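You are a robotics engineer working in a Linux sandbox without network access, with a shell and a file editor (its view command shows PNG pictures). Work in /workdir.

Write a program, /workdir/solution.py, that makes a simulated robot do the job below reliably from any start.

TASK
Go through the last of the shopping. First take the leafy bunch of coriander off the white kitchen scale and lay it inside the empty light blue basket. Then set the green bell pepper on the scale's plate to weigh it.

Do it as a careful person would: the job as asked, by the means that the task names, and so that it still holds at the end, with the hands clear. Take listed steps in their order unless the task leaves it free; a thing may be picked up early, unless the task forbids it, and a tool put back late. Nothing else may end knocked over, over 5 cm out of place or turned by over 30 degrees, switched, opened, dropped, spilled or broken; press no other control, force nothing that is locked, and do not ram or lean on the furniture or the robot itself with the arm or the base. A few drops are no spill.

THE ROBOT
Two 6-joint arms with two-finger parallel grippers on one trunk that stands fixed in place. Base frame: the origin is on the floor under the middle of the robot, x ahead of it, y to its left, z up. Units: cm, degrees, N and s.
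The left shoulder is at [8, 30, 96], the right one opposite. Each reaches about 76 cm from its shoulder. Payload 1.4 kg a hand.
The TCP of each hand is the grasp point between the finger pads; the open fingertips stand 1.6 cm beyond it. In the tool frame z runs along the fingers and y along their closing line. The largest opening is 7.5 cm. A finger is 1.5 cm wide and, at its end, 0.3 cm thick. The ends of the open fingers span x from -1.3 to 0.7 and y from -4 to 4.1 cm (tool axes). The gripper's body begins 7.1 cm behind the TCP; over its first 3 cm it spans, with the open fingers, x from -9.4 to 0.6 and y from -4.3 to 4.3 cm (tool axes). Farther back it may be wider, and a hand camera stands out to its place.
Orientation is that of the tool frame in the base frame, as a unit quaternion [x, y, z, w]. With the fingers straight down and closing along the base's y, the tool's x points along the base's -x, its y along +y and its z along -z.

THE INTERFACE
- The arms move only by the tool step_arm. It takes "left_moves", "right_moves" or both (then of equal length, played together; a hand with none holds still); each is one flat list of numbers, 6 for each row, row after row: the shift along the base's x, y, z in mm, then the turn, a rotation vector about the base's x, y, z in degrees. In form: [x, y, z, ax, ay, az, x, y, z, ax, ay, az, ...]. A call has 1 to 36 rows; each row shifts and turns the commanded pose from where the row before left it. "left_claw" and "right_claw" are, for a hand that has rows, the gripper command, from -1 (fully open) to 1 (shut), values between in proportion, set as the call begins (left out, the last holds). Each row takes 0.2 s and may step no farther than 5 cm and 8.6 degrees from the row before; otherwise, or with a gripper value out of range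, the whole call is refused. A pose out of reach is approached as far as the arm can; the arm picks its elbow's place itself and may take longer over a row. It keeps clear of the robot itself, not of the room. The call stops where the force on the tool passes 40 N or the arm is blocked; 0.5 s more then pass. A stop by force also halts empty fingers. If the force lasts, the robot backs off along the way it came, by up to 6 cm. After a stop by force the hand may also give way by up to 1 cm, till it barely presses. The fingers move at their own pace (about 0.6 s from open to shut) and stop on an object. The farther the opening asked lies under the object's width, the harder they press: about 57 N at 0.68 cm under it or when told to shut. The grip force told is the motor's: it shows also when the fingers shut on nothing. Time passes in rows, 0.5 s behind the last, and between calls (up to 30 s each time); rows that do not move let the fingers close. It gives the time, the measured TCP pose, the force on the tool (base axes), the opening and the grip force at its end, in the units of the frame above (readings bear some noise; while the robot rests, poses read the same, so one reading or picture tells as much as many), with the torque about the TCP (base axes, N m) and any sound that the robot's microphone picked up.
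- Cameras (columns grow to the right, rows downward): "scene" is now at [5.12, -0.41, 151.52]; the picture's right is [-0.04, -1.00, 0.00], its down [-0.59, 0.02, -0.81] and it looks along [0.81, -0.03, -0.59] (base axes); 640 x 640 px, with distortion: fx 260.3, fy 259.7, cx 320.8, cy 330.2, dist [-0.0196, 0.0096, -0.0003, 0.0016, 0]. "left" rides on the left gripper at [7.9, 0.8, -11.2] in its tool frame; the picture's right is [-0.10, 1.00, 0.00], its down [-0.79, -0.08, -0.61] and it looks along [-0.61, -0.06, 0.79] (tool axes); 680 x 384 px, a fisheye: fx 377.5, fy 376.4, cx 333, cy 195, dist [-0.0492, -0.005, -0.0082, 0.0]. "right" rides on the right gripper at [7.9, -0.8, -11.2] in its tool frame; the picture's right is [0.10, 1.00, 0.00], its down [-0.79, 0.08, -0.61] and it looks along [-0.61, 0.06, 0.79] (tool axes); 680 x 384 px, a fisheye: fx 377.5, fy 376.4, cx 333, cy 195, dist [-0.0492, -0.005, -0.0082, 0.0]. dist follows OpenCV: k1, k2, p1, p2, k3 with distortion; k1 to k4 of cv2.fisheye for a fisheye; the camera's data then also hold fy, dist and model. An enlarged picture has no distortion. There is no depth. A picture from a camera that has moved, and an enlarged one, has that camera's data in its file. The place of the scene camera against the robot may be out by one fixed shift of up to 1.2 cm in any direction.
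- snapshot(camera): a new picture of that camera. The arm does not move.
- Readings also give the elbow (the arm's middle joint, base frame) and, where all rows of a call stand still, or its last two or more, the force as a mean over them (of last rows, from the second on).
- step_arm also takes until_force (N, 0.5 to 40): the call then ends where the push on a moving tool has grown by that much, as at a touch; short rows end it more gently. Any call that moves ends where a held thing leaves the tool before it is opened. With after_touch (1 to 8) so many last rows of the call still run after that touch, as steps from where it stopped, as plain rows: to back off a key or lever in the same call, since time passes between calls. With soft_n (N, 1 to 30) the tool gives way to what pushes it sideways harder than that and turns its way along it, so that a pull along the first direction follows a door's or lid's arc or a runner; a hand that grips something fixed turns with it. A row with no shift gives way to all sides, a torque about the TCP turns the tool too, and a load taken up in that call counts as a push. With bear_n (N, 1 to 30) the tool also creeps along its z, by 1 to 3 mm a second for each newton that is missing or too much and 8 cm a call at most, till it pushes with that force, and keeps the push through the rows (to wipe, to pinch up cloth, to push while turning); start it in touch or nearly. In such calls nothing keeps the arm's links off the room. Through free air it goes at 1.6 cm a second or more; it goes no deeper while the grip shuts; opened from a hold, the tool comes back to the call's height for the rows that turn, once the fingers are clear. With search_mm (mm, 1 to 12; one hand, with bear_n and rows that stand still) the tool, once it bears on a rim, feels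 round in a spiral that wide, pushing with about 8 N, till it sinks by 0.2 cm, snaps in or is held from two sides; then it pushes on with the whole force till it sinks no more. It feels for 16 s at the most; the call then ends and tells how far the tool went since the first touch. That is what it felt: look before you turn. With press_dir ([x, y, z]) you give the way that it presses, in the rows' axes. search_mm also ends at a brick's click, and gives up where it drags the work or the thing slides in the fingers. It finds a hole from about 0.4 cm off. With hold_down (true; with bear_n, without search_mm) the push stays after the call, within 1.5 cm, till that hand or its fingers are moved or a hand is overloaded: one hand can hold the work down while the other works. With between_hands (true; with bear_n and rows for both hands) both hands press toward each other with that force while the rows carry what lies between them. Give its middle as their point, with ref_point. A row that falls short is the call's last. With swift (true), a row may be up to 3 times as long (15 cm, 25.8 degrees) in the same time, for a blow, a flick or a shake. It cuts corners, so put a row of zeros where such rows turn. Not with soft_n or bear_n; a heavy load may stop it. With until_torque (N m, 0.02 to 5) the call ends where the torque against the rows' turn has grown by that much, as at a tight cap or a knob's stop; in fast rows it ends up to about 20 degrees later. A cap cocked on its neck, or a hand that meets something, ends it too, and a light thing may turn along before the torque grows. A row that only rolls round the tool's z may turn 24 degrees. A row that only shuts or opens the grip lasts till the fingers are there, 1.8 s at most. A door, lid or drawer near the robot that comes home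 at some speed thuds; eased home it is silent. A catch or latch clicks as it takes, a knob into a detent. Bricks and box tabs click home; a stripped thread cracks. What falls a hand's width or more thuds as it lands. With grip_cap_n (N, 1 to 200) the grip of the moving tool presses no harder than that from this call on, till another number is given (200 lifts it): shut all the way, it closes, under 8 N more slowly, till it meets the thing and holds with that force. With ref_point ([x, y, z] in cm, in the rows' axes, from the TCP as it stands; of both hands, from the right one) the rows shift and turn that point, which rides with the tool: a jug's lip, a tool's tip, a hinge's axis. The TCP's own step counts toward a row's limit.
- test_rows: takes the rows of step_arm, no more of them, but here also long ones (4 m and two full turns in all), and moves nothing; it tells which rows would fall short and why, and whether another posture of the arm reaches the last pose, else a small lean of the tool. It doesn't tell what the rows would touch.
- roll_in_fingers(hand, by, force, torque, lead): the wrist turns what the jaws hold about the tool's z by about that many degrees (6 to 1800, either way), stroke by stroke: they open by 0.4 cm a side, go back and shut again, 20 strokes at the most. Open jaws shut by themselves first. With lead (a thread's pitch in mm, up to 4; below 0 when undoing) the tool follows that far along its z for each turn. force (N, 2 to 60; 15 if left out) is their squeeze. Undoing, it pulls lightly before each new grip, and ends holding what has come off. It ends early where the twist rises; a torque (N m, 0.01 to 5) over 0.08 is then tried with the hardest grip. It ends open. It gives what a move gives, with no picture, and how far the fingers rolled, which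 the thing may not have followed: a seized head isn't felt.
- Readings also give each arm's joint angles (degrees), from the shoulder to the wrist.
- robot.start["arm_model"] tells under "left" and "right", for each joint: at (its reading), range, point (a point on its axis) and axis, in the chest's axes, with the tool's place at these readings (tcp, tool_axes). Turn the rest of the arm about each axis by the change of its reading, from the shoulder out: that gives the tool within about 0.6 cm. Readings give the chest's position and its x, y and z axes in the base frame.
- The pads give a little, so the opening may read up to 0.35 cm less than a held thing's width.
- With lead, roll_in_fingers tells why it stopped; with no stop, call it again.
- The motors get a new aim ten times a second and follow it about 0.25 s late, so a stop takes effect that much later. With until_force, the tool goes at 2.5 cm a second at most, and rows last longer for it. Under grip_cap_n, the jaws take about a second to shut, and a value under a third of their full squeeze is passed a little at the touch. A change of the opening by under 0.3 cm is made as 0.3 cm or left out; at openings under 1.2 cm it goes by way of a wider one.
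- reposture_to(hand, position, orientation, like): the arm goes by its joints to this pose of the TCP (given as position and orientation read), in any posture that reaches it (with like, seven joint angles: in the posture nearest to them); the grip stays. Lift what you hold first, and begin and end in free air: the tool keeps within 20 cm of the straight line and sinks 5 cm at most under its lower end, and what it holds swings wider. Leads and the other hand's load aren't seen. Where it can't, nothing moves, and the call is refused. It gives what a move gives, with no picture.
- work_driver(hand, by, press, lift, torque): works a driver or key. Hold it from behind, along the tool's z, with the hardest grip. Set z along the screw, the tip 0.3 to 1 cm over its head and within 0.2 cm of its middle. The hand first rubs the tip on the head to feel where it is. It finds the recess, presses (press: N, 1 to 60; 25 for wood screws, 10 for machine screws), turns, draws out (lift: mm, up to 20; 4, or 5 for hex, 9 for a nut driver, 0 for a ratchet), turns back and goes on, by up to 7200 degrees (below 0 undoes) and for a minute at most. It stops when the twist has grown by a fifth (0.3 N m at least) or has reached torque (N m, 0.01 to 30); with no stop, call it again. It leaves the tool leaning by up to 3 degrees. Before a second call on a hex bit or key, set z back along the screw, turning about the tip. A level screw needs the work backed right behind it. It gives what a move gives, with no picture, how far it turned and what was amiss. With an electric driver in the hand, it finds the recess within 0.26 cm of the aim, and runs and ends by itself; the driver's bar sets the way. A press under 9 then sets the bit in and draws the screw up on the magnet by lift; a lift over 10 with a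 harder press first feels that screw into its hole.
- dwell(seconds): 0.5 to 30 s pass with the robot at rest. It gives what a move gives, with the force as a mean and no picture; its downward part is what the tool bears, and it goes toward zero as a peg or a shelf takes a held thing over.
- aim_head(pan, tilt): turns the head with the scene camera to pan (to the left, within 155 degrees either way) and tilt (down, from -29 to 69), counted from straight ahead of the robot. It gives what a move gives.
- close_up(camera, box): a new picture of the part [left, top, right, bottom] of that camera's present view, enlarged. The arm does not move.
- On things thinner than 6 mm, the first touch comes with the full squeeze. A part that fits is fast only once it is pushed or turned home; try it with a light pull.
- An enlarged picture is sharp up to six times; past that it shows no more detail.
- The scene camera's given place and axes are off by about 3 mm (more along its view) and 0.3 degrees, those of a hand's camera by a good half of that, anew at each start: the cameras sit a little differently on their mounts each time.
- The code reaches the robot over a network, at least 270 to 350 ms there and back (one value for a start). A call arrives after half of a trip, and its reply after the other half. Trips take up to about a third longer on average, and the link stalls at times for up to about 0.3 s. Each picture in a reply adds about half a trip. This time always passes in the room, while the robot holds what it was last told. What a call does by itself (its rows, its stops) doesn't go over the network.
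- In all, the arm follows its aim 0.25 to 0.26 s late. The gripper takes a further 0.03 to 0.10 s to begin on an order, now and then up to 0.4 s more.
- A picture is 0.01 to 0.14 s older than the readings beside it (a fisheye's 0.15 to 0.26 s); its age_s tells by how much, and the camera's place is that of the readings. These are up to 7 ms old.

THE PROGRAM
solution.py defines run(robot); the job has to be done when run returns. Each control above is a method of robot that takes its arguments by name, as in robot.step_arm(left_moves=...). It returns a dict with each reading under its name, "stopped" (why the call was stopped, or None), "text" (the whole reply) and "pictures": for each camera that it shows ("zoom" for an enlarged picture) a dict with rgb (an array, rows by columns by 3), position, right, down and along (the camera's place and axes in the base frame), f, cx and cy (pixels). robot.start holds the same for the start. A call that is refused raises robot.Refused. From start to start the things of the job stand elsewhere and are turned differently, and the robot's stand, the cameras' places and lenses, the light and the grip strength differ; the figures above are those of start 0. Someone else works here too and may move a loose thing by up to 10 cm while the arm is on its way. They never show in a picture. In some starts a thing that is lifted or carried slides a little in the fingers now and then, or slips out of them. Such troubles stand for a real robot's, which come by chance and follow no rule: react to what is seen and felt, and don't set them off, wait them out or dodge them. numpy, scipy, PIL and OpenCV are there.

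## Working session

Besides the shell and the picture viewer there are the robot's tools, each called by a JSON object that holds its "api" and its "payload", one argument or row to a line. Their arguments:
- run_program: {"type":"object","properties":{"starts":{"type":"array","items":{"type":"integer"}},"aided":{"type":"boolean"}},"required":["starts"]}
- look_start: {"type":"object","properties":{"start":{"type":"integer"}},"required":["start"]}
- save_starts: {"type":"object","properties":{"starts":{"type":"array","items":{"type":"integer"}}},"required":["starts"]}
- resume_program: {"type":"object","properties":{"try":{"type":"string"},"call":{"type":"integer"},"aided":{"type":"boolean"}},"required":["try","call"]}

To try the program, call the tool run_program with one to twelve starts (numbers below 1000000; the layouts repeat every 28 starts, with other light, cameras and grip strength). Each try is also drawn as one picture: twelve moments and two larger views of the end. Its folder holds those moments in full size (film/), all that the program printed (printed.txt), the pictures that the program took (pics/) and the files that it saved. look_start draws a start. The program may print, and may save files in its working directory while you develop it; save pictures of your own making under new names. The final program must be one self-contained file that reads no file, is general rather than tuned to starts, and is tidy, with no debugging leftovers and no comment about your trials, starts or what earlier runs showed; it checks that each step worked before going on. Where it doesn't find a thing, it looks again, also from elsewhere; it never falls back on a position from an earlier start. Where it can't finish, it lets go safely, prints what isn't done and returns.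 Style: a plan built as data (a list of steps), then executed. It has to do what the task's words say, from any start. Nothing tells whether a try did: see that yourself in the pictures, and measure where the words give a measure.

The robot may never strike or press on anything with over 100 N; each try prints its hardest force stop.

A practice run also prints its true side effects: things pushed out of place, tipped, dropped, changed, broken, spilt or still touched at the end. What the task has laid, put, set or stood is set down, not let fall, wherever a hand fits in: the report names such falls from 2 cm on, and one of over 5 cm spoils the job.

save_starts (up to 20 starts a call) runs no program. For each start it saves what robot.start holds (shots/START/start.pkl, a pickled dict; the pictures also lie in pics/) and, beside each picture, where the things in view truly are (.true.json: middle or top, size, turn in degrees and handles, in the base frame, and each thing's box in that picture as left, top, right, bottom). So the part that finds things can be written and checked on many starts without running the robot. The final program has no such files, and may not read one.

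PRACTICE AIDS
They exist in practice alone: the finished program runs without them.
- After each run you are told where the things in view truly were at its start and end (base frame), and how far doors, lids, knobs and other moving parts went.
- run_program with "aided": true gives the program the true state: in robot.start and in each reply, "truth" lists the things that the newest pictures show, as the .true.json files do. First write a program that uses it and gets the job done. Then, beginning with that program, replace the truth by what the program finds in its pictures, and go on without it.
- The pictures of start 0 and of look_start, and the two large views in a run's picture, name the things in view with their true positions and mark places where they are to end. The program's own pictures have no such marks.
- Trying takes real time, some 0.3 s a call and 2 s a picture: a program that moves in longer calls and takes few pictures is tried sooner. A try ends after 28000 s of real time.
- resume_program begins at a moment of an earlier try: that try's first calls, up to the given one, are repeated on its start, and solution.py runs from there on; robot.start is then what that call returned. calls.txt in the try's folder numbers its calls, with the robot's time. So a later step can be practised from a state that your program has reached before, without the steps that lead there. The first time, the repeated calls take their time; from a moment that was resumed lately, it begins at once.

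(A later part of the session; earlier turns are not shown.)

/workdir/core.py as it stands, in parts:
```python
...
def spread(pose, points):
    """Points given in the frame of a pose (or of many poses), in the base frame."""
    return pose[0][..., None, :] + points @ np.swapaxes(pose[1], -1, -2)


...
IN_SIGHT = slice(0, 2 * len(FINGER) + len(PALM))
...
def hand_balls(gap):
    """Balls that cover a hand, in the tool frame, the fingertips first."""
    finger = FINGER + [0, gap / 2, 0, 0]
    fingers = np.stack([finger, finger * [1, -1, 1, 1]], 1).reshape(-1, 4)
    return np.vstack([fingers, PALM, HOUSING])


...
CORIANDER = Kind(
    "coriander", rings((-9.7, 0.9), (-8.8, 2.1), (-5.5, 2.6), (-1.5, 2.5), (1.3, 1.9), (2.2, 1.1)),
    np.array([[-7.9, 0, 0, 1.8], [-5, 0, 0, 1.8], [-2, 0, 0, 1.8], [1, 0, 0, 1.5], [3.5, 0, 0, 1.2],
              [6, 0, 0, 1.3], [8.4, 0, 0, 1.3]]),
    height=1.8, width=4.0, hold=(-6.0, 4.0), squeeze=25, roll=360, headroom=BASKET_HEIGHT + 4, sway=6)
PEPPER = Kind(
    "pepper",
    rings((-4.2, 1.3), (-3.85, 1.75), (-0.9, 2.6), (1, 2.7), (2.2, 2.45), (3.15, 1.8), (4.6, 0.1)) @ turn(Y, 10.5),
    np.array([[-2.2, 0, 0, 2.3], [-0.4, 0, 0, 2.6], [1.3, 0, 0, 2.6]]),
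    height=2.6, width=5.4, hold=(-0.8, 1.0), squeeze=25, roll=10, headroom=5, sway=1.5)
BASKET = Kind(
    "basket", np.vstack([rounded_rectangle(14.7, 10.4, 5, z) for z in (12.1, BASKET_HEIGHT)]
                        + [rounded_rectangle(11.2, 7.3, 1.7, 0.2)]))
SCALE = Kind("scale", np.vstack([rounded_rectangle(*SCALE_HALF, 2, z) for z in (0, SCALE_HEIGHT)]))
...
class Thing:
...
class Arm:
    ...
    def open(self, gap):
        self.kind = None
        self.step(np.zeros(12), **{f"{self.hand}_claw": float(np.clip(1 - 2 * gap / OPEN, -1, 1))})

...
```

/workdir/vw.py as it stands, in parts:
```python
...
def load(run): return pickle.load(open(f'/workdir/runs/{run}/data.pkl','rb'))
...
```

```bash
cd /workdir && cat src/e_see.py
```

```text
# ---------------------------------------------------------------- seeing

ANYWHERE = (50, 50, 0.01, 1000, 0.01)     # the leeway of a thing that lies flat, wherever


def disc(radius):
    size = 2 * max(int(round(radius)), 1) + 1
    return cv2.getStructuringElement(cv2.MORPH_ELLIPSE, (size, size))


class View:
    """One picture with its camera, and the balls (centres, radii) that may hide things in it."""

    def __init__(self, picture, blockers, margin):
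        self.origin = np.array(picture["position"], float)
        self.axes = np.array([picture[name] for name in ("right", "down", "along")], float)
        self.f = picture["f"]
        self.matrix = np.array([[self.f, 0, picture["cx"]], [0, picture.get("fy", self.f), picture["cy"]], [0, 0, 1]])
        self.dist = np.array(picture.get("dist", np.zeros(5)), float)
        self.fisheye = picture.get("model") == "fisheye"
        self.blockers, self.margin = blockers, margin
        rgb = cv2.GaussianBlur(np.asarray(picture["rgb"], np.float32), (0, 0), 0.8) + 3
        self.size = np.array(rgb.shape[1::-1])
        shares = rgb / rgb.mean(-1, keepdims=True)
        greyish = (np.ptp(shares, axis=-1) < 0.3) & (rgb.min(-1) > 40)
        if greyish.mean() > 0.1:
            rgb /= np.median(shares[greyish], 0)
        red, green, blue = np.moveaxis(rgb, -1, 0)
        self.light, self.shade = np.log(rgb.mean(-1)), np.log(green + 7)
        self.green = (green > 1.17 * red) & (green > 1.35 * blue) & (green > 18)
        self.blue = (blue > 1.27 * red) & (blue < 3.5 * red) & (blue > 1.1 * green) & (blue > 45)
        self.tan = (red > 1.35 * blue) & (red > 0.95 * green) & (red > 40)

    def pixels(self, points):
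        local = ((points - self.origin) @ self.axes.T).reshape(-1, 1, 3)
        local[..., 2] = np.maximum(local[..., 2], 0.25 * length(local))
        project = cv2.fisheye.projectPoints if self.fisheye else cv2.projectPoints
        return project(local, np.zeros(3), np.zeros(3), self.matrix, self.dist)[0].reshape(points.shape[:-1] + (2,))

    def rays(self, pixels):
        undistort = cv2.fisheye.undistortPoints if self.fisheye else cv2.undistortPoints
        flat = undistort(np.asarray(pixels, float).reshape(-1, 1, 2), self.matrix, self.dist)[:, 0]
        rays = np.c_[flat, np.ones(len(flat))] @ self.axes
        return rays / length(rays)[:, None]

    def on_level(self, pixels, z):
        rays = self.rays(pixels)
        return self.origin + rays * ((z - self.origin[2]) / np.minimum(rays[:, 2:], -0.05))

    def pixels_per_cm(self, point):
        return self.f / length(point - self.origin)

    def sample(self, image, points):
        pixels = self.pixels(points).astype(np.float32).reshape(-1, points.shape[-2], 2)
        return cv2.remap(image.astype(np.float32), pixels, None, cv2.INTER_LINEAR).reshape(points.shape[:-1])

    def miss(self, rays, balls):
        """By how much each ray misses the nearest of some balls."""
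        centres = balls[0] - self.origin
        aside = (centres ** 2).sum(-1) - over(rays @ centres.T, 0) ** 2
        return (np.sqrt(over(aside, 0)) - balls[1]).min(-1)

    def shows(self, points):
        """Whether the lines of sight to points lie inside the picture and clear of the blockers."""
        pixels, rays = self.pixels(points), points - self.origin
        inside = ((pixels > 3) & (pixels < self.size - 4)).all(-1)
        return inside & (self.miss(rays / length(rays)[..., None], self.blockers) > self.margin)


def solid(mask, scale):
    """A mask without its thin streaks, such as stems; scale is in pixels per cm."""
    mask = mask.astype(np.uint8)
    return (mask & cv2.dilate(cv2.morphologyEx(mask, cv2.MORPH_OPEN, disc(0.3 * scale)), disc(0.3 * scale))) > 0


def blobs(mask, gap, least):
    """Pixel lists of the mask's patches with at least so many pixels, largest first; small gaps are bridged."""
    mask = cv2.medianBlur(mask.astype(np.uint8), 3)
    _, labels = cv2.connectedComponents(cv2.morphologyEx(mask, cv2.MORPH_CLOSE, disc(gap)))
    labels *= mask
    sizes = np.bincount(labels.ravel())
    return [np.argwhere(labels == k)[:, ::-1] for k in np.argsort(-sizes) if k and sizes[k] >= least]


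def fit(view, pixels, guess, leeway, turns=(0,), pivot=0.0):
    """Fit a thing's outline to a patch of pixels; returns the thing and the misfit in cm.

    The patch's and the outline's reach are compared in many directions. Where the patch ends at a
    blocker or the picture's edge, the outline may reach farther. Leeway is how far x, y, z, yaw and
    pitch may be expected to lie from the guess; the thing turns about the pivot on its axis.
    """
    rays = view.rays(cv2.convexHull(pixels.astype(np.int32))[:, 0])
    ahead = unit(rays.mean(0))
    across = unit(np.cross(ahead, view.axes[0]))
    a = np.linspace(0, 2 * np.pi, 36, endpoint=False)
    directions = np.outer(np.cos(a), across) + np.outer(np.sin(a), np.cross(ahead, across))
    distance = length(guess.centre - view.origin)

    def reach(vectors):
        return distance * (vectors / np.maximum(vectors @ ahead, 0.2 * length(vectors))[:, None]) @ directions.T

    seen = reach(rays)
    whole = view.shows(view.origin + distance * rays)[seen.argmax(0)]

    def moved(values):
        thing = Thing(guess.kind, guess.point(pivot * X) + values[:3], guess.yaw + values[3], guess.pitch + values[4])
        return replace(thing, centre=thing.point(-pivot * X))

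    def errors(values):
        error = reach(moved(values).outline() - view.origin).max(0) + values[5] - seen.max(0)
        return np.r_[np.where(whole, error, np.minimum(error, 0)) / 0.5, values[:5] / leeway, values[5] / 0.1]

    best = min((least_squares(errors, [0, 0, 0, yaw, 0, 0], x_scale=[1, 1, 1, 10, 10, 0.3], loss="soft_l1", max_nfev=40)
                for yaw in turns), key=lambda result: result.cost)
    misfit = 0.5 * np.sqrt((best.fun[:len(a)] ** 2).sum() / max(whole.sum(), 1))
    return moved(best.x), misfit if whole.sum() >= 9 else np.inf


def refind(view, room, thing, leeway, stray, pivot=0.0):
    """Fit a thing to the patches of its colour that lie within so many cm of where it should show; None if they don't fit."""
    scale = view.pixels_per_cm(thing.centre)
    mask = view.blue if thing.kind is BASKET else solid(view.green, scale) if thing.kind is CORIANDER else view.green
    rivals = [other.balls() for kind, other in room.lacking(thing.kind).things.items()
              if kind.balls is not None and thing.kind is not BASKET]
    patches = []
    for pixels in blobs(mask, 4, max(0.4 * scale ** 2, 150)):
        rays = view.rays(pixels)
        miss = view.miss(rays, (thing.outline(), 0.5))
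        mine = np.all([miss < stray] + [miss < view.miss(rays, rival) for rival in rivals], 0)
        if (miss < stray / 4).mean() > 0.2 and mine.any():
            patches.append(pixels[mine])
    if not patches:
        return None
    seen, misfit = fit(view, np.vstack(patches), thing, leeway, (-10, 10), pivot)
    return seen if misfit < 0.6 else None


def blue_patches(view):
    """Patches of blue on the counter near the robot, each with the point that it lies at."""
    scale = view.f / 85
    for pixels in blobs(view.blue, 0.5 * scale, 30 * scale ** 2):
        point = view.on_level(pixels.mean(0), COUNTER + 6)[0]
        if 25 < point[0] < 100 and abs(point[1]) < 90:
            yield pixels, point


def find_basket(view):
    fits = [fit(view, pixels, Thing(BASKET, np.r_[point[:2], COUNTER], 0), ANYWHERE, (0, 45, 90, 135))
            for pixels, point in blue_patches(view) if len(pixels) > 120 * view.pixels_per_cm(point) ** 2]
    basket, misfit = min(fits, key=lambda pair: pair[1], default=(None, np.inf))
    return basket if misfit < 0.55 else None


def contrast(image, weight, sigma):
    """Each pixel's brightness against its surroundings, with strong differences capped."""
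    mean = cv2.GaussianBlur(image * weight, (0, 0), sigma) / (cv2.GaussianBlur(weight, (0, 0), sigma) + 1e-3)
    return np.tanh((image - mean) / 0.08) * weight


def find_scale(view, middle, reach):
    """Match a drawing of the scale's top (plate, display, button) against the counter seen from above."""
    step, half = 1 / 3, 42

    def grid(n, m):
        return np.dstack(np.meshgrid(np.arange(-n, n + 1), np.arange(-m, m + 1), [0], indexing="ij")) * step

    points = grid(*(np.array(reach) / step).astype(int) + half) + [middle[0], middle[1], COUNTER + SCALE_HEIGHT]
    coloured = cv2.dilate((view.green | view.blue | view.tan).astype(np.uint8), disc(0.4 * view.pixels_per_cm(middle)))
    weight = (view.shows(points) & (view.sample(coloured, points) < 0.2)).astype(np.float32)
    top = contrast(view.sample(view.light, points), weight, 0.8 / step)
    best = (0, None)
    for yaw in range(0, 360, 4):
        p = grid(half, half) @ turn(Z, yaw)
        outside = rectangle_distance(p, *SCALE_HALF, 2)
        drawing = (0.25 * (outside < 0) - 0.4 * (rectangle_distance(p + [8.6, 0, 0], 1.2, 3) < 0)
                   - 1.2 * (length((p - TARE_BUTTON)[..., :2]) < 0.9)).astype(np.float32)
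        drawing = contrast(cv2.GaussianBlur(drawing, (0, 0), 0.6), np.ones_like(drawing), 0.8 / step)
        area = (outside < 1.5).astype(np.float32)
        drawing *= area
        energy = cv2.matchTemplate(top ** 2, area, cv2.TM_CCORR) + 0.01 * area.sum()
        shown = cv2.matchTemplate(weight, drawing ** 2, cv2.TM_CCORR)
        score = cv2.matchTemplate(top, drawing, cv2.TM_CCORR) / np.sqrt(energy * np.maximum(shown, 0.5 * (drawing ** 2).sum()))
        row, column = np.unravel_index(score.argmax(), score.shape)
        if score.max() > best[0]:
            best = score.max(), Thing(SCALE, np.r_[points[row + half, column + half, :2], COUNTER], yaw)
    return best[1] if best[0] > 0.5 else None


def within_reach(point):
    return point[0] > 25 and min(length(point - arm_root(hand)) for hand in HANDS) < 84


def green_spots(view):
    """Points within the arms' reach where something small and green lies."""
    scale, spots = view.f / 85, []
    for pixels in blobs(view.green, 0.4 * scale, 4 * scale ** 2):
        point = view.on_level(pixels.mean(0), COUNTER + 3)[0]
        area = len(pixels) / view.pixels_per_cm(point) ** 2
        if area < 150 and within_reach(point):
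            spots.append(point)
    return spots


def root_share(view, bunch):
    """How much tan shows where a bunch's roots should be."""
    zone = np.array([[x, y, 0] for x in np.arange(2.5, 9, 0.2) for y in np.arange(-1.2, 1.3, 0.2)])
    return view.sample(view.tan, spread(bunch.pose, zone)).mean()


def find_greens(view, room, point):
    """The pepper (smooth) and the coriander (rough, with roots) near a point, each with its misfit, the best first."""
    scale, matches = view.pixels_per_cm(point), []
    fine, coarse = (cv2.GaussianBlur(view.shade, (0, 0), cm * scale) for cm in (0.1, 0.2))
    rough = np.abs(fine - coarse) > 0.018
    smooth = (cv2.GaussianBlur((view.green & ~rough).astype(np.float32), (0, 0), 0.6 * scale) > 0.6).astype(np.uint8)
    smooth = cv2.dilate(cv2.morphologyEx(smooth, cv2.MORPH_OPEN, disc(0.8 * scale)), disc(1.3 * scale)) > 0
    # Where the two touch in the picture, a whole patch fits neither, and its parts are the next best.
    for mask, doubt in ((view.green, 0), (view.green & smooth, 0.15), (view.green & ~smooth, 0.15)):
        for pixels in blobs(mask, 0.4 * scale, 12 * scale ** 2):
            kind = CORIANDER if rough[pixels[:, 1], pixels[:, 0]].mean() > 0.66 else PEPPER
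            level = room.ground(view.on_level(pixels.mean(0), COUNTER + 3)[0])
            guess = Thing(kind, view.on_level(pixels.mean(0), level + kind.height)[0], 0)
            if not within_reach(guess.centre):
                continue
            thing, misfit = fit(view, pixels, guess, ANYWHERE, range(0, 360, 60))
            if kind is CORIANDER:
                flipped = replace(thing, centre=thing.point([-7.5, 0, 0]), yaw=thing.yaw + 180)
                thing, misfit = fit(view, pixels, max(thing, flipped, key=lambda bunch: root_share(view, bunch)), ANYWHERE)
                misfit += 3 * over(0.15, root_share(view, thing))
            sight = thing.centre - view.origin
            thing.centre = thing.centre + sight * (room.ground(thing.centre) - level) / sight[2]
            matches.append((thing, misfit + doubt))
    return sorted((match for match in matches if match[1] < 0.42), key=lambda match: match[1])
```

```bash
cd /workdir && cat src/f_robot.py src/g_job.py
```

```text
# ---------------------------------------------------------------- moving and looking

class Arm:
    """One arm: its latest reading, the posture that it aims at (its soft joints lag behind), and what it holds."""

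    def __init__(self, robot, hand):
        self.robot, self.hand, self.reading = robot, hand, robot.start
        self.park = np.array([55.0 * HANDS[hand], -15, 85, 70, 0, 0])
        self.aim = self.posture
        self.kind = self.grip = None

    @property
    def pose(self):
        return (np.array(self.reading[f"{self.hand}_position"], float),
                Rotation.from_quat(self.reading[f"{self.hand}_orientation"]).as_matrix())

    @property
    def posture(self):
        return posture_of(self.hand, self.pose)[0]

    @property
    def gap(self):
        return float(self.reading[f"{self.hand}_finger_gap"])

    @property
    def held(self):
        return Thing.held(self.kind, self.pose, self.grip)

    def balls(self):
        return arm_balls(self.hand, self.posture, self.gap)

    def load(self):
        """Balls that cover what the hand holds, in the tool frame."""
        if not self.kind:
            return np.zeros((0, 4))
        return np.c_[spread(self.grip, self.kind.balls[:, :3]), self.kind.balls[:, 3]]

    def step(self, rows, **options):
        """Run rows; a stop, or fingers that have shut on nothing, is a setback."""
        self.reading = self.robot.step_arm(**{f"{self.hand}_moves": np.ravel(rows).tolist()}, **options)
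        if self.reading["stopped"]:
            self.aim = self.posture
        if self.kind and self.gap < 0.25 * self.kind.width:
            name, self.kind = self.kind.name, None
            raise Setback(f"the {name} is not in the {self.hand} hand")
        if self.reading["stopped"]:
            raise Setback(f"the {self.hand} arm stopped ({self.reading['stopped']})")

    def move(self, postures, pace=3.0):
        """Move through postures at up to pace cm a row, easing in and out."""
        def rows_of(way):
            positions, rotations = pose_of(self.hand, way)
            turns = Rotation.from_matrix(rotations[1:] @ np.swapaxes(rotations[:-1], -1, -2))
            return np.c_[10 * np.diff(positions, axis=0), np.degrees(turns.as_rotvec())]

        way = np.vstack([self.aim, postures])
        way = resample(way, np.arange(len(way)), np.linspace(0, len(way) - 1, 600))
        rows = rows_of(way)
        effort = np.r_[0, np.cumsum(np.maximum(length(rows[:, :3]) / 10, length(rows[:, 3:]) / 2.2) / pace + 1e-9)]
        count = int(np.ceil(effort[-1]))
        rows = rows_of(resample(way, effort, effort[-1] * np.r_[0, np.arange(0.5, count), count] / count))
        self.aim = way[-1]
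        for first in range(0, len(rows), 36):
            self.step(rows[first:first + 36])

    def slide(self, pose, pace=1.5):
        """Move straight to a pose."""
        position, rotation = self.pose
        twist = Rotation.from_matrix(pose[1] @ rotation.T).as_rotvec()
        self.move([nearest_posture(self.hand, (position + k * (pose[0] - position),
                                               Rotation.from_rotvec(k * twist).as_matrix() @ rotation))
                   for k in np.linspace(0, 1, 13)[1:]], pace)

    def settle(self, pose, pace=1.0):
        """Slide to a pose and make up for what the joints' friction holds back."""
        self.slide(pose, pace)
        goal = self.aim
        for _ in range(3):
            if length(self.pose[0] - pose_of(self.hand, goal)[0]) > 0.25:
                self.move([np.clip(self.aim + goal - self.posture, LOWEST - 2, HIGHEST + 2)], pace)

    def touch_down(self):
        """Sink until the hand or its load bears lightly on what is below."""
        lag = self.aim - self.posture
        self.step(np.zeros(60), bear_n=2, press_dir=[0, 0, -1])
        self.aim = self.posture + lag

    def open(self, gap):
        self.kind = None
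        self.step(np.zeros(12), **{f"{self.hand}_claw": float(np.clip(1 - 2 * gap / OPEN, -1, 1))})

    def shut(self, kind, grip):
        self.kind, self.grip = kind, grip
        self.step(np.zeros(48), **{f"{self.hand}_claw": 1.0}, grip_cap_n=kind.squeeze)


def joined(*balls):
    return tuple(np.concatenate(part) for part in zip(*balls))


class Eyes:
    """The head camera and the hands' cameras."""

    def __init__(self, robot, arms):
        self.robot, self.arms = robot, arms
        self.lens = robot.start["pictures"]["scene"]

    def head_view(self, picture):
        arms = self.arms.values()
        return View(picture, joined(*(arm.balls() for arm in arms), *(arm.held.balls() for arm in arms if arm.kind)), 1.5)

    def wide(self, pan, tilt):
        self.robot.aim_head(pan=pan, tilt=tilt)
        return self.head_view(self.robot.snapshot(camera="scene")["pictures"]["scene"])

    def close(self, point, size):
        """An enlarged picture of so many cm round a point."""
        distance = np.hypot(*point[:2]) - np.hypot(*self.lens["position"][:2])
        height = self.lens["position"][2] - point[2]
        self.robot.aim_head(pan=float(np.degrees(np.arctan2(point[1], point[0]))),
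                            tilt=float(min(np.degrees(np.arctan2(height, distance)), 68)))
        half = size / 2 * self.lens["f"] / np.hypot(distance, height)
        box = [int(self.lens[axis] + side * half) for side in (-1, 1) for axis in ("cx", "cy")]
        return self.head_view(self.robot.close_up(camera="scene", box=box)["pictures"]["zoom"])

    def hand_view(self, arm, kind):
        """A hand camera's picture in which to look for a kind of thing."""
        (centres, radii), other = arm.balls(), self.arms[OTHER[arm.hand]].balls()
        blockers = [(centres[IN_SIGHT], radii[IN_SIGHT]), (other[0], other[1] + 1)]
        if arm.kind not in (None, kind):
            blockers.append((arm.held.balls()[0], arm.kind.balls[:, 3] + 1.5))
        return View(self.robot.snapshot(camera=arm.hand)["pictures"][arm.hand], joined(*blockers), 0.3)

    def survey(self, wanted):
        """Find the things afresh; the head turns on until the scale, the basket and the wanted thing are found."""
        room, misfits = Room(), {}
        for pan, tilt in ((0, 48), (-30, 44), (30, 44), (0, 36)):
            view = self.wide(pan, tilt)
            if SCALE not in room.things:
                room = room.having(find_scale(view, np.array([57, 5, COUNTER]), (24, 45)))
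            for _, point in blue_patches(view):
                if BASKET not in room.things:
                    room = room.having(find_basket(self.close(point, 56)))
            for point in green_spots(view):
                if len(misfits) < 2 and all(room.things[kind].distance(point) > 2 for kind in misfits):
                    for thing, misfit in find_greens(self.close(point, 34), room, point):
                        if misfit < misfits.get(thing.kind, np.inf):
                            room, misfits[thing.kind] = room.having(thing), misfit
            if all(kind in room.things for kind in (SCALE, BASKET, wanted)):
                break
        return room

    def glance(self, room, kind):
        """Where the head camera now sees a thing that the arms may partly hide; None if it cannot tell."""
        thing = room.things[kind]
        if kind is SCALE:
            return find_scale(self.close(thing.centre, 56), thing.centre, (12, 12))
        if kind is BASKET:
            return refind(self.close(thing.centre + 7 * Z, 60), room, thing, (4, 4, 0.01, 20, 0.01), 12)
        view = self.close(thing.centre, 40)
        return next((seen for seen, _ in find_greens(view, room, thing.centre)
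                     if seen.kind is kind and view.shows(seen.outline()).all()), None)

    def peer(self, arm, room, thing, pivot=0.0):
        """Where a hand's camera sees a thing that should be about here; None if it does not show well."""
        aloft, sway = thing.centre[2] > room.level + 8, thing.kind.sway
        leeway = (1, 1, 1, sway, sway) if aloft else (1, 1, 0.5, sway, 0.5)
        return refind(self.hand_view(arm, thing.kind), room, thing, leeway, 4, pivot)


# ---------------------------------------------------------------- the job

ATTEMPTS = 7


def lies_at(room, thing, site):
    """Whether a thing lies where the site wants it."""
    if site is in_basket:
        return rectangle_distance(room.things[BASKET].local(thing.balls()[0]), *BASKET_HALF).max() < 2
    return np.abs(room.things[SCALE].local(thing.centre) - PLATE_MIDDLE)[:2].max() < 4.5


def displaced(before, after):
    """By how many cm a thing is seen to have moved, counting its turn at a hand's width from its middle."""
    twist = wrapped(after.yaw - before.yaw, 180 if before.kind is BASKET else 360)
    return length(after.centre - before.centre) + 6 * abs(np.radians(twist))


class Job:
    def __init__(self, robot):
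        self.arms = {hand: Arm(robot, hand) for hand in HANDS}
        self.eyes = Eyes(robot, self.arms)
        self.room = Room()
        self.laid = set()     # the kinds that a hand's camera saw lying at their sites as it let go

    def clear_view(self):
        """Raise both hands straight up, with the fingers drawn in, and swing them aside."""
        for arm in self.arms.values():
            arm.open(1.5)
            position, rotation = arm.pose
            arm.slide((np.r_[position[:2], max(position[2], COUNTER + CLEAR_HEIGHT + 6)], rotation))
            arm.move([arm.park])

    def way(self, arm, room, posture):
        room = replace(room.lacking(arm.kind), arm=self.arms[OTHER[arm.hand]].balls())
        headroom = arm.kind.headroom if arm.kind else CLEAR_HEIGHT
        return plan_way(room, arm.hand, arm.posture, posture, arm.gap, arm.load(), headroom)

    def withdraw(self, arm, room):
        arm.move(self.way(arm, room, arm.park))

    def look_round(self, kind):
        """Find the scale, the basket and a thing; what the head camera misses, a hand's camera looks for."""
        before, self.room = self.room.things.get(kind), self.eyes.survey(kind)
        for needed in (SCALE, BASKET):
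            if needed not in self.room.things:
                raise Setback(f"the {needed.name} is not to be seen")
        for point in [thing.centre for thing in (before, self.room.things[BASKET], self.room.things[SCALE]) if thing]:
            if kind in self.room.things or kind in self.laid:
                return
            arm = self.arms["left" if point[1] > 0 else "right"]
            arm.move(self.way(arm, self.room, overview_posture(self.room, arm.hand, point)))
            matches = find_greens(self.eyes.hand_view(arm, kind), self.room, np.r_[point[:2], COUNTER])
            self.room = self.room.having(next((thing for thing, _ in matches if thing.kind is kind), None))
            self.withdraw(arm, self.room)
        if kind not in self.room.things:
            raise Setback(f"the {kind.name} is not to be seen")

    def has_moved(self, kind):
        seen = self.eyes.glance(self.room, kind)
        if seen is None or displaced(self.room.things[kind], seen) < 2:
            return False
        self.room = self.room.having(seen)
        return True

    def take(self, arm, kind, facing, chosen):
        """Come near a thing, look at it ever closer and grip it."""
        other = self.arms[OTHER[arm.hand]]
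        room, chosen = replace(self.room, arm=other.balls()), np.array(chosen)
        expected, pose, _ = pick_cost(room, arm.hand, room.things[kind], facing, *chosen)
        arm.open(OPEN)
        arm.move(self.way(arm, room, look_posture(room, arm.hand, room.things[kind], pose[1])))
        if not other.kind and self.has_moved(kind):
            raise Setback(f"the {kind.name} has been moved")
        ranges = chosen[:, None] + np.outer([5, 6, 5, 0.4], [-1, 1])
        for standoff in (STANDOFF, 3, 0):
            seen = self.eyes.peer(arm, room, room.things[kind])
            if seen is None or length(seen.centre - self.room.things[kind].centre) > 6:
                raise Setback(f"the {kind.name} is not where it was")
            room = room.aligned(seen)
            cost, values = search(lambda *v: pick_cost(room, arm.hand, seen, facing, *v)[0]
                                  + 9 * grip_cost(*(np.stack(v, -1) - chosen).T), ranges, count=700)
            pose = backed_off(pick_pose(room, seen, facing, *values)[0], standoff)
            (arm.slide if standoff == STANDOFF else arm.settle)(pose)
        position, rotation = arm.pose
        arm.shut(kind, ((seen.centre - position) @ rotation, rotation.T @ seen.pose[1]))

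    def check_grip(self, arm):
        """See how the thing sits in the fingers, for it may have turned or slid."""
        rotation, before = arm.pose[1], arm.held
        seen = self.eyes.peer(arm, Room(level=-100), before, pivot=before.local(arm.pose[0])[0])
        if seen:
            twist = rotation.T @ seen.pose[1] @ before.pose[1].T @ rotation
            arm.grip = (seen.centre - arm.pose[0]) @ rotation, twist @ arm.grip[1]

    def pick_up(self, kind, site):
        hand, facing, values = choose_grip(self.room, kind, site)
        arm = self.arms[hand]
        self.take(arm, kind, facing, values)
        self.laid.discard(kind)
        arm.slide((arm.pose[0] + 3 * Z, arm.pose[1]), 1.0)
        self.check_grip(arm)
        return arm

    def pass_on(self, giver, pose, facing, values):
        """Hold the thing out, take it with the other hand and let go of it; returns the other arm."""
        kind, taker = giver.kind, self.arms[OTHER[giver.hand]]
        giver.move(self.way(giver, self.room, nearest_posture(giver.hand, pose)), 2.0)
        giver.settle(pose)
        self.check_grip(giver)
        self.room = self.room.having(giver.held)
        self.take(taker, kind, facing, values)
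        giver.open(OPEN)
        giver.slide(backed_off(giver.pose, STANDOFF), 1.0)
        self.withdraw(giver, self.room)
        self.check_grip(taker)
        return taker

    def deliver(self, arm, site):
        """Carry the held thing, with one hand or both, to over its site, see that this is still there, and lay it."""
        kind, bearer = arm.kind, BASKET if site is in_basket else SCALE
        for _ in range(4):
            cost, values, pose = choose_laying(self.room, arm.hand, kind, arm.grip, site)
            meeting = choose_meeting(self.room, arm.hand, kind, arm.grip, site, cost)
            if meeting:
                arm = self.pass_on(arm, *meeting)
                cost, values, pose = choose_laying(self.room, arm.hand, kind, arm.grip, site)
            way = self.way(arm, self.room, nearest_posture(arm.hand, (pose[0] + 2 * Z, pose[1])))
            heights = way_clearance(self.room, arm.hand, way, arm.gap, arm.load())[1].min(-1)
            brink = np.flatnonzero(heights > min(heights.max(), kind.headroom) - 2)[-1]
            arm.move(way[:brink + 1], 2.0)
            self.check_grip(arm)
            if not self.has_moved(bearer):
                break
        room = self.room
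        seen = bearer is BASKET and self.eyes.peer(arm, room, room.things[BASKET])
        room = room.aligned(seen) if seen else room
        pose = choose_laying(room, arm.hand, kind, arm.grip, site, values)[2]
        arm.move(self.way(arm, room, nearest_posture(arm.hand, (pose[0] + 2 * Z, pose[1]))), 1.5)
        arm.settle((pose[0] + 0.8 * Z, pose[1]))
        self.let_go(arm, room, site)

    def let_go(self, arm, room, site):
        arm.touch_down()
        laid = arm.held
        arm.open(arm.gap + LET_GO)
        arm.slide(backed_off(arm.pose, STANDOFF), 1.0)
        seen = self.eyes.peer(arm, room, replace(laid, pitch=0.0))
        if seen and lies_at(room, seen, site):
            self.laid.add(laid.kind)
        self.room = room.having(seen or laid)

    def bring(self, kind, site):
        """Bring a thing to a site, looking afresh after every attempt, until it is seen to lie there."""
        for attempt in range(ATTEMPTS + 1):
            holder = next((arm for arm in self.arms.values() if arm.kind), None)
            if not holder:
                if attempt or kind not in self.room.things:
                    self.look_round(kind)
                if kind not in self.room.things or lies_at(self.room, self.room.things[kind], site):
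                    return
            if attempt == ATTEMPTS:
                raise Setback("too many attempts")
            try:
                self.deliver(holder or self.pick_up(kind, site), site)
            except Setback as setback:
                print(f"Trying again: {setback}.")
            for arm in self.arms.values():
                if not arm.kind and np.abs(arm.aim - arm.park).max() > 10:
                    self.withdraw(arm, self.room)


PLAN = [
    ("raise the hands out of the head camera's way", Job.clear_view, ()),
    ("lay the coriander in the basket", Job.bring, (CORIANDER, in_basket)),
    ("set the pepper on the scale's plate", Job.bring, (PEPPER, on_plate)),
]


def run(robot):
    job = Job(robot)
    for number, (name, action, arguments) in enumerate(PLAN):
        try:
            action(job, *arguments)
        except (Setback, robot.Refused) as trouble:
            print(f"Stopped: {trouble}. Not done: {'; '.join(step[0] for step in PLAN[number:])}.")
            return
        print(f"Done: {name}.")
```

```bash
cd /workdir && cat dev.py lg.sh vw.py hv.py t4.py; ls runs* tries* 2>/dev/null | head -50
```

```text
import numpy as np, pickle, time, functools
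import core as C
from core import *
np.set_printoptions(precision=2,suppress=True,linewidth=200)
NAMES={'coriander':'coriander bunch','pepper':'green pepper','basket':'blue basket','scale':'kitchen scale'}
LOG=open('log.txt','w');STATE={'n':0,'T':{},'t':0};DATA=[]
def log(*a): print('%3d %5.1f'%(STATE['n'],STATE['t']),*a,file=LOG,flush=True)
class Proxy:
    def __init__(s,r): s._r=r;s.start=r.start;s.Refused=r.Refused
    def __getattr__(s,name):
        f=getattr(s._r,name)
        def g(**k):
            r=f(**k);STATE['n']+=1;STATE['t']=r.get('t',STATE['t'])
            if r.get('pictures'):
                STATE['T']={t['name']:t for t in r.get('truth',[])};STATE['pic']=list(r['pictures'].values())[0];STATE['r']=r
            if name=='step_arm':
                h='left' if 'left_moves' in k else 'right'
                o={a:b for a,b in k.items() if 'moves' not in a}
                extra=[(a,b) for a,b in r.items() if 'reach' in a or 'sound' in a]
                if r['stopped'] or extra: log('TEXT',' | '.join(l for l in r['text'].split('\n') if not l.startswith(('left_','right_','chest','head')))[:600])
                log('   ',h,len(k[h+'_moves'])//6,o or '','->',np.array(r[h+'_position']),'gap',r[h+'_finger_gap'],'F',np.array(r[h+'_wrist_force']),r['stopped'] or '')
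            return r
        return g
def true(kind):
    t=STATE['T'].get(NAMES[kind.name])
    return t and Thing(kind,np.array(t.get('centre',t.get('top')),float),t['yaw']+(90 if kind is SCALE else 0))
def show(th):
    if not th: return 'None'
    s='%s %s %.0f p%.0f'%(th.kind.name,th.centre,th.yaw,th.pitch);t=true(th.kind)
    if t:
        if th.kind in(BASKET,SCALE): t.centre[2]=86
        s+=' ERR %s %.1f'%(th.centre-t.centre,wrapped(th.yaw-t.yaw,180 if th.kind is BASKET else 360))
        T=STATE['T'][NAMES[th.kind.name]]
        if th.kind is CORIANDER and 'foot_top_z' in T: s+=' zspan %.1f'%np.ptp(T['foot_top_z'])
    return s
def hook(owner,name,after):
    f=getattr(owner,name)
    @functools.wraps(f)
    def g(*a,**k):
        t0=time.time();r=f(*a,**k);after(r,time.time()-t0,*a,**k);return r
    setattr(owner,name,g)
def plain(t): return t and (t.kind.name,t.centre,t.yaw,t.pitch)
def keep(tag,**k):
    r=STATE['r'];DATA.append(dict(tag=tag,n=STATE['n'],pic=STATE['pic'],truth=STATE['T'],read={a:b for a,b in r.items() if a.startswith(('left','right'))},**k));pickle.dump(DATA,open('data.pkl','wb'))
hook(C,'find_greens',lambda r,dt,*a:log('greens',[(show(t),'%.2f'%m) for t,m in r[:3]]))
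hook(Eyes,'survey',lambda r,dt,*a:[log('SURVEY',show(t)) for t in r.things.values()])
hook(Eyes,'glance',lambda r,dt,s,room,kind:log('glance',show(r),'misfit %.2f'%STATE.get('misfit',-1)))
hook(Eyes,'peer',lambda r,dt,s,arm,room,thing,*a,**k:log('held' if arm.kind is thing.kind else 'peer',arm.hand,show(r),'misfit %.2f'%STATE.get('misfit',-1),'' if r else 'guess '+show(thing),
     'along %.1f'%r.local(arm.pose[0])[0] if r and arm.kind is thing.kind else ''))
hook(C,'refind',lambda r,dt,view,room,thing,leeway,stray,pivot=0.0:keep('refind',guess=plain(thing),things=[plain(t) for t in room.things.values()],leeway=leeway,stray=stray,pivot=pivot,blockers=view.blockers,margin=view.margin,seen=plain(r)))
hook(C,'fit',lambda r,dt,*a,**k:STATE.update(misfit=r[1]))
hook(C,'choose_grip',lambda r,dt,*a,**k:log('GRIP',r[0],r[1],np.array(r[2]),'%.0fs'%dt))
hook(C,'choose_laying',lambda r,dt,*a,**k:log('LAY %.1f'%r[0],r[1]))
hook(C,'choose_meeting',lambda r,dt,*a,**k:log('MEET',r and (r[0][0],r[1],np.array(r[2])),'%.0fs'%dt))
hook(C,'plan_way',lambda r,dt,room,hand,a,b,gap,load,head:log('way clearance %.1f'%way_clearance(room,hand,r,gap,load)[0].min(),'%.0fs'%dt))
hook(Arm,'settle',lambda r,dt,s,pose,*a:log('settled',s.pose[0]-pose[0],'%.1f deg'%np.degrees(Rotation.from_matrix(s.pose[1]@pose[1].T).magnitude()),s.posture))
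def run(robot):
    _print=print
    C.print=lambda *a:(log('PRINT',*a),_print(*a))
    C.run(Proxy(robot))
#!/bin/bash
# lg.sh run_dir [from] [to]
cat runs/$1/log.txt | grep -v "^ *[0-9]* *[0-9.]*     \(left\|right\)" | grep -v "greens\|way clear" | awk -v a=${2:-0} -v b=${3:-9999} '$1>=a && $1<=b' | cut -c1-170
"""vw.py run n n n ... : hand/head refind pictures with guess (yellow) and fit (red) outlines"""
import sys,pickle,numpy as np,cv2
import core as C
from core import *
K={k.name:k for k in (CORIANDER,PEPPER,BASKET,SCALE)}
def thing(p): return p and Thing(K[p[0]],*p[1:])
def load(run): return pickle.load(open(f'/workdir/runs/{run}/data.pkl','rb'))
def view(d): return View(d['pic'],d['blockers'],d['margin'])
def draw(d,seen='old',tag=''):
    v=view(d);im=np.ascontiguousarray(d['pic']['rgb']).copy()
    for t,c in ((thing(d['guess']),(255,255,0)),(thing(d['seen']) if seen=='old' else seen,(255,0,0))):
        if t:
            px=v.pixels(t.outline())
            if t.kind is BASKET:
                for p in px: cv2.circle(im,tuple(int(x) for x in p),2,c,-1)
            else: cv2.polylines(im,[cv2.convexHull(px.astype(np.int32))],True,c,1)
    cv2.putText(im,f"{tag} {d['n']}",(4,16),0,0.55,(255,0,255),2)
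    return cv2.resize(im,(600,int(600*im.shape[0]/im.shape[1])),interpolation=cv2.INTER_AREA)
def sheet(ims,cols=3,out='/workdir/view/a.png'):
    rows=[]
    for i in range(0,len(ims),cols):
        r=ims[i:i+cols];h=max(x.shape[0] for x in r)
        r=[np.pad(x,((0,h-x.shape[0]),(0,0),(0,0))) for x in r]+[np.zeros((h,600,3),np.uint8)]*(cols-len(r))
        rows.append(np.hstack(r))
    cv2.imwrite(out,np.vstack(rows)[...,::-1])
if __name__=='__main__':
    ims=[]
    for a in sys.argv[1:]:
        if 'start' in a: run=a;D={d['n']:d for d in load(a)}
        else: ims.append(draw(D[int(a)],tag=run))
    sheet(ims)
"""all saved hand pictures with truth, in one format"""
import glob,pickle,numpy as np
from scipy.spatial.transform import Rotation
import core as C
from core import *
NAMES={'coriander':'coriander bunch','pepper':'green pepper','basket':'blue basket','scale':'kitchen scale'}
K={k.name:k for k in (CORIANDER,PEPPER,BASKET,SCALE)}
def pose(d,h): return np.array(d['read'][h+'_position'],float),Rotation.from_quat(d['read'][h+'_orientation']).as_matrix()
def items(pat='*'):
    for f in sorted(glob.glob(f'/workdir/runs/{pat}/data.pkl')):
        run=f.split('/')[-2]
        try: D=pickle.load(open(f,'rb'))
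        except Exception as e: continue
        for d in D:
            if 'pic' not in d or d['pic'].get('model')!='fisheye': continue
            h=min(HANDS,key=lambda h:length(pose(d,h)[0]-d['pic']['position']))
            name=d.get('kind') or d['guess'][0];t=d['truth'].get(NAMES[name])
            if not t or name=='basket': continue
            p=pose(d,h);gap=d['read'][h+'_finger_gap'];b=hand_balls(gap)[IN_SIGHT]
            d.update(run=run,hand=h,k=K[name],pose=p,gap=gap,true=Thing(K[name],np.array(t['centre'],float),t['yaw']),span=np.ptp(t['foot_top_z']),own=(spread(p,b[:,:3]),b[:,3]))
            yield d
from hv import *
from vw import sheet
import cv2,sys
ims=[];S=list(items());print(len(S))
for d in S[int(sys.argv[1])::int(sys.argv[2])][:18]:
    v=View(d['pic'],d['own'],0.3);scale=v.pixels_per_cm(d['true'].centre)
    fine, coarse = (cv2.GaussianBlur(v.shade, (0, 0), cm * scale) for cm in (0.1, 0.2))
    rough = np.abs(fine - coarse) > 0.018
    smooth = (cv2.GaussianBlur((v.green & ~rough).astype(np.float32), (0, 0), 0.6 * scale) > 0.6).astype(np.uint8)
    smooth = cv2.dilate(cv2.morphologyEx(smooth, cv2.MORPH_OPEN, disc(0.8 * scale)), disc(1.3 * scale)) > 0
    im=np.ascontiguousarray(d['pic']['rgb']).copy()
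    im[v.green&smooth]=(255,0,0);im[v.green&~smooth&rough]=(0,255,0);im[v.green&~smooth&~rough]=(0,130,0)
    cv2.putText(im,f"{d['run']} {d['n']}",(4,16),0,0.55,(255,0,255),2)
    ims.append(cv2.resize(im,(600,339),interpolation=cv2.INTER_AREA))
sheet(ims)
runs:
003_start0
004_start0
005_start0
005_start1
005_start2
005_start26
005_start27
005_start3
005_start4
005_start5
005_start6
005_start7
006_start0
006_start3
007_start0
007_start7
008_start10
008_start14
008_start16
008_start23
008_start4
008_start5
009_start2
009_start23
```

```bash
cd /workdir && python3 - <<'E'
import pickle,glob
for f in sorted(glob.glob('runs/*/data.pkl')):
    try:D=pickle.load(open(f,'rb'))
    except Exception as e: print(f,'ERR',e);continue
    print(f,len(D),sorted(set(d.get('tag') for d in D)), list(D[-1].keys()))
E
./lg.sh 009_start2 | head -70
```

```text
runs/008_start14/data.pkl 14 ['held', 'peer', 'site'] ['tag', 'n', 'pic', 'truth', 'read', 'hand', 'kind', 'guess', 'pose', 'gap']
runs/008_start16/data.pkl 14 ['held', 'peer', 'site'] ['tag', 'n', 'pic', 'truth', 'read', 'hand', 'kind', 'guess', 'pose', 'gap']
runs/008_start23/data.pkl 31 ['held', 'peer', 'site'] ['tag', 'n', 'pic', 'truth', 'read', 'hand', 'kind', 'guess', 'pose', 'gap']
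runs/008_start4/data.pkl 14 ['held', 'peer', 'site'] ['tag', 'n', 'pic', 'truth', 'read', 'hand', 'kind', 'guess', 'pose', 'gap']
runs/008_start5/data.pkl 8 ['held', 'peer', 'site'] ['tag', 'n', 'pic', 'truth', 'read', 'hand', 'kind', 'guess', 'pose', 'gap']
runs/009_start2/data.pkl 18 ['refind'] ['tag', 'n', 'pic', 'truth', 'read', 'guess', 'things', 'leeway', 'stray', 'pivot', 'blockers', 'margin', 'seen']
runs/009_start23/data.pkl 19 ['refind'] ['tag', 'n', 'pic', 'truth', 'read', 'guess', 'things', 'leeway', 'stray', 'pivot', 'blockers', 'margin', 'seen']
  6  17.5 PRINT Done: raise the hands out of the head camera's way.
 12  24.4 SURVEY scale [58. 19. 86.] 0 p0
 12  24.4 SURVEY basket [ 60.98 -12.77  86.  ] 111 p-0
 12  24.4 SURVEY pepper [62.26 45.86 88.6 ] -59 p-0 ERR [-0.54  1.16  0.  ] -4.7
 12  24.4 SURVEY coriander [60.03 21.17 89.6 ] -88 p-0 ERR [0.03 0.57 0.1 ] 2.2 zspan 3.7
 12  24.4 GRIP left 0 [  9.97 -33.55   5.83  -5.55] 17s
 16  53.6 glance coriander [60.01 21.2  89.6 ] 272 p-0 ERR [0.01 0.6  0.1 ] 2.1 zspan 3.7 misfit 0.19
 17  53.6 peer left coriander [60.43 19.58 88.73] -89 p0 ERR [ 0.43 -1.02 -0.77] 1.5 zspan 3.7 misfit 0.19  
 19  58.3 peer left coriander [60.37 19.3  87.94] -90 p0 ERR [ 0.37 -1.3  -1.56] 0.4 zspan 3.7 misfit 0.18  
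 23  65.3 settled [ 0.02  0.07 -0.52] 0.5 deg [  1.25  60.4   31.58  76.1  -32.16  78.31]
 24  65.3 peer left coriander [60.81 18.33 87.95] -90 p0 ERR [ 0.81 -2.27 -1.55] 0.1 zspan 3.7 misfit 0.21  
 28  72.9 settled [0.15 0.32 1.15] 1.1 deg [ -0.3   59.15  37.21  68.47 -32.2   76.11]
 31  79.5 held left coriander [62.47 18.37 90.56] -74 p8 ERR [ 1.07 -1.53 -1.74] 3.4 zspan 3.6 misfit 0.13  along -5.9
 31  79.5 LAY 35.6 [-0.31 -0.55  0.75  3.2  -5.64]
 31  79.5 MEET (array([ 52.05,  14.34, 113.44]), 0, array([  0.  , -24.72,  99.04,   3.1 ])) 8s
 34  98.5 settled [ 0.02  0.1  -0.23] 0.4 deg [ -7.21  18.48  65.05  46.13 -29.34 -23.18]
 35  98.5 held left coriander [ 57.85  13.05 112.05] -8 p3 ERR [ 2.15 -0.75 -2.15] -0.5 zspan 8.2 misfit 0.12  along -6.0
 38 109.2 peer right None misfit inf guess coriander [ 57.85  13.05 112.05] -8 p3 ERR [ 2.15 -0.75 -2.25] -0.5 zspan 8.1 
 38 109.2 PRINT Trying again: the coriander is not where it was.
 39 118.0 LAY 35.9 [-0.25 -0.63  0.75  8.39 -3.83]
 39 118.0 MEET (array([ 51.86,  14.27, 113.4 ]), 0, array([  0.  , -24.72,  98.89,   3.1 ])) 8s
 42 130.8 settled [-0.02  0.03 -0.05] 0.1 deg [ -7.33  14.87  71.68  39.62 -29.24 -24.66]
 43 130.8 held left coriander [ 57.71  12.95 112.39] -8 p1 ERR [ 2.31 -0.75 -2.11] -0.8 zspan 8.9 misfit 0.12  along -6.0
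 46 141.2 peer right None misfit inf guess coriander [ 57.71  12.95 112.39] -8 p1 ERR [ 2.31 -0.75 -2.21] -0.8 zspan 9.0 
 46 141.2 PRINT Trying again: the coriander is not where it was.
 47 150.1 LAY 35.3 [-0.43 -0.52  0.81 -3.96 -4.73]
 47 150.1 MEET (array([ 51.78,  14.5 , 113.03]), 0, array([  0.  , -24.72,  97.94,   3.1 ])) 7s
 51 163.6 settled [-0.07 -0.   -0.18] 0.4 deg [ -7.09  11.96  78.1   33.73 -28.65 -27.15]
 52 163.6 held left coriander [ 57.7   13.36 111.95] -6 p1 ERR [ 2.5  -0.54 -2.15] 0.2 zspan 9.3 misfit 0.13  along -6.1
 55 174.2 peer right None misfit inf guess coriander [ 57.7   13.36 111.95] -6 p1 ERR [ 2.5  -0.54 -2.35] 0.2 zspan 9.3 
 55 174.2 PRINT Trying again: the coriander is not where it was.
 56 182.5 LAY 35.7 [-0.35 -0.58  0.75  6.13 -2.72]
 56 182.5 MEET (array([ 51.75,  14.44, 113.04]), 0, array([  0.  , -24.72,  98.06,   3.1 ])) 9s
 60 197.6 settled [0.01 0.04 0.1 ] 0.4 deg [ -6.82  10.78  80.46  30.5  -29.28 -28.75]
 61 197.6 held left coriander [ 57.62  13.4  112.17] -6 p1 ERR [ 2.42 -0.4  -2.33] 0.2 zspan 9.6 misfit 0.13  along -6.0
 64 207.8 peer right None misfit inf guess coriander [ 57.62  13.4  112.17] -6 p1 ERR [ 2.42 -0.5  -2.43] 0.2 zspan 9.6 
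 64 207.8 PRINT Trying again: the coriander is not where it was.
 65 216.7 LAY 34.7 [-0.39 -0.5   0.81 -4.09 -1.93]
 65 216.7 MEET (array([ 51.76,  13.76, 113.79]), 0, array([  0.  , -24.72,  99.68,   3.1 ])) 8s
 68 229.4 settled [-0.03  0.08 -0.13] 0.3 deg [ -8.12  11.97  76.76  33.86 -27.88 -26.94]
 69 229.4 held left coriander [ 57.48  12.73 112.55] -7 p2 ERR [ 2.18 -0.57 -2.45] -0.5 zspan 9.6 misfit 0.13  along -5.9
 72 239.9 peer right None misfit inf guess coriander [ 57.48  12.73 112.55] -7 p2 ERR [ 2.18 -0.57 -2.55] -0.5 zspan 9.6 
 72 239.9 PRINT Trying again: the coriander is not where it was.
 73 248.9 LAY 34.6 [-0.33 -0.5   0.79 -2.52 -0.05]
 73 248.9 MEET (array([ 51.85,  14.24, 112.96]), 0, array([  0.  , -24.72,  97.65,   3.1 ])) 6s
 76 259.7 settled [-0.04 -0.02 -0.2 ] 0.3 deg [ -7.61   8.15  86.47  23.73 -27.01 -30.99]
 77 259.7 held left coriander [ 57.64  13.28 111.93] -5 p-0 ERR [ 2.44 -0.42 -2.37] -1.0 zspan 10.2 misfit 0.11  along -5.9
 80 270.7 peer right None misfit inf guess coriander [ 57.64  13.28 111.93] -5 p-0 ERR [ 2.44 -0.52 -2.47] -1.0 zspan 10.2 
 80 270.7 PRINT Trying again: the coriander is not where it was.
 81 279.5 LAY 34.8 [-0.38 -0.43  0.8  -6.9   0.29]
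 81 279.5 MEET (array([ 51.9 ,  14.44, 112.94]), 0, array([  0.  , -24.72,  97.68,   3.1 ])) 7s
 84 290.7 settled [-0.12 -0.01 -0.21] 0.6 deg [ -7.32   8.48  85.63  25.01 -27.3  -30.47]
 85 290.7 held left coriander [ 57.55  13.48 111.77] -6 p1 ERR [ 2.35 -0.42 -2.53] -1.6 zspan 10.2 misfit 0.12  along -5.8
 88 301.6 peer right None misfit inf guess coriander [ 57.55  13.48 111.77] -6 p1 ERR [ 2.35 -0.42 -2.53] -1.6 zspan 10.2 
 88 301.6 PRINT Trying again: the coriander is not where it was.
 89 310.1 PRINT Stopped: too many attempts. Not done: lay the coriander in the basket; set the pepper on the scale's plate.
```

```bash
cd /workdir && cat > hv.py <<'E'
"""all saved hand pictures with truth, in one format"""
import glob,pickle,numpy as np
import core as C
from core import *
NAMES={'coriander':'coriander bunch','pepper':'green pepper','basket':'blue basket','scale':'kitchen scale'}
K={k.name:k for k in (CORIANDER,PEPPER,BASKET,SCALE)}
def items(pat='*'):
    for f in sorted(glob.glob(f'/workdir/runs/{pat}/data.pkl')):
        run=f.split('/')[-2]
        try: D=pickle.load(open(f,'rb'))
        except Exception as e: continue
        for d in D:
            if 'pic' not in d or d['pic'].get('model')!='fisheye': continue
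            name=d.get('kind') or d['guess'][0];t=d['truth'].get(NAMES[name])
            if not t or name=='basket': continue
            if 'blockers' not in d:
                b=hand_balls(d['gap'])[IN_SIGHT];d['blockers']=(spread(d['pose'],b[:,:3]),b[:,3])
            d.update(run=run,k=K[name],true=Thing(K[name],np.array(t['centre'],float),t['yaw']),span=np.ptp(t['foot_top_z']),own=d['blockers'])
            yield d
E
rm -f view/a.png; export OMP_NUM_THREADS=1 OPENBLAS_NUM_THREADS=1; python3 t4.py 0 5 && python3 -c "
import pickle;D=pickle.load(open('runs/008_start4/data.pkl','rb'));print(D[0]['guess'],D[0]['truth'].keys());print(D[0]['truth'].get('coriander bunch'))"
```

```text
105
(array([55.60926713, -6.78707858, 89.59989497]), np.float64(271.60043384939036)) dict_keys(['coriander bunch', 'green pepper', 'kitchen scale pan', 'kitchen scale', 'kitchen scale tare button', 'right basket handle', 'measuring jug', 'blue basket'])
{'name': 'coriander bunch', 'centre': [55.0, -7.1, 89.5], 'size': [19.2, 4.1, 3.4], 'yaw': -90.0, 'tilt': 1, 'foot_top_z': [87.6, 91.3]}
```

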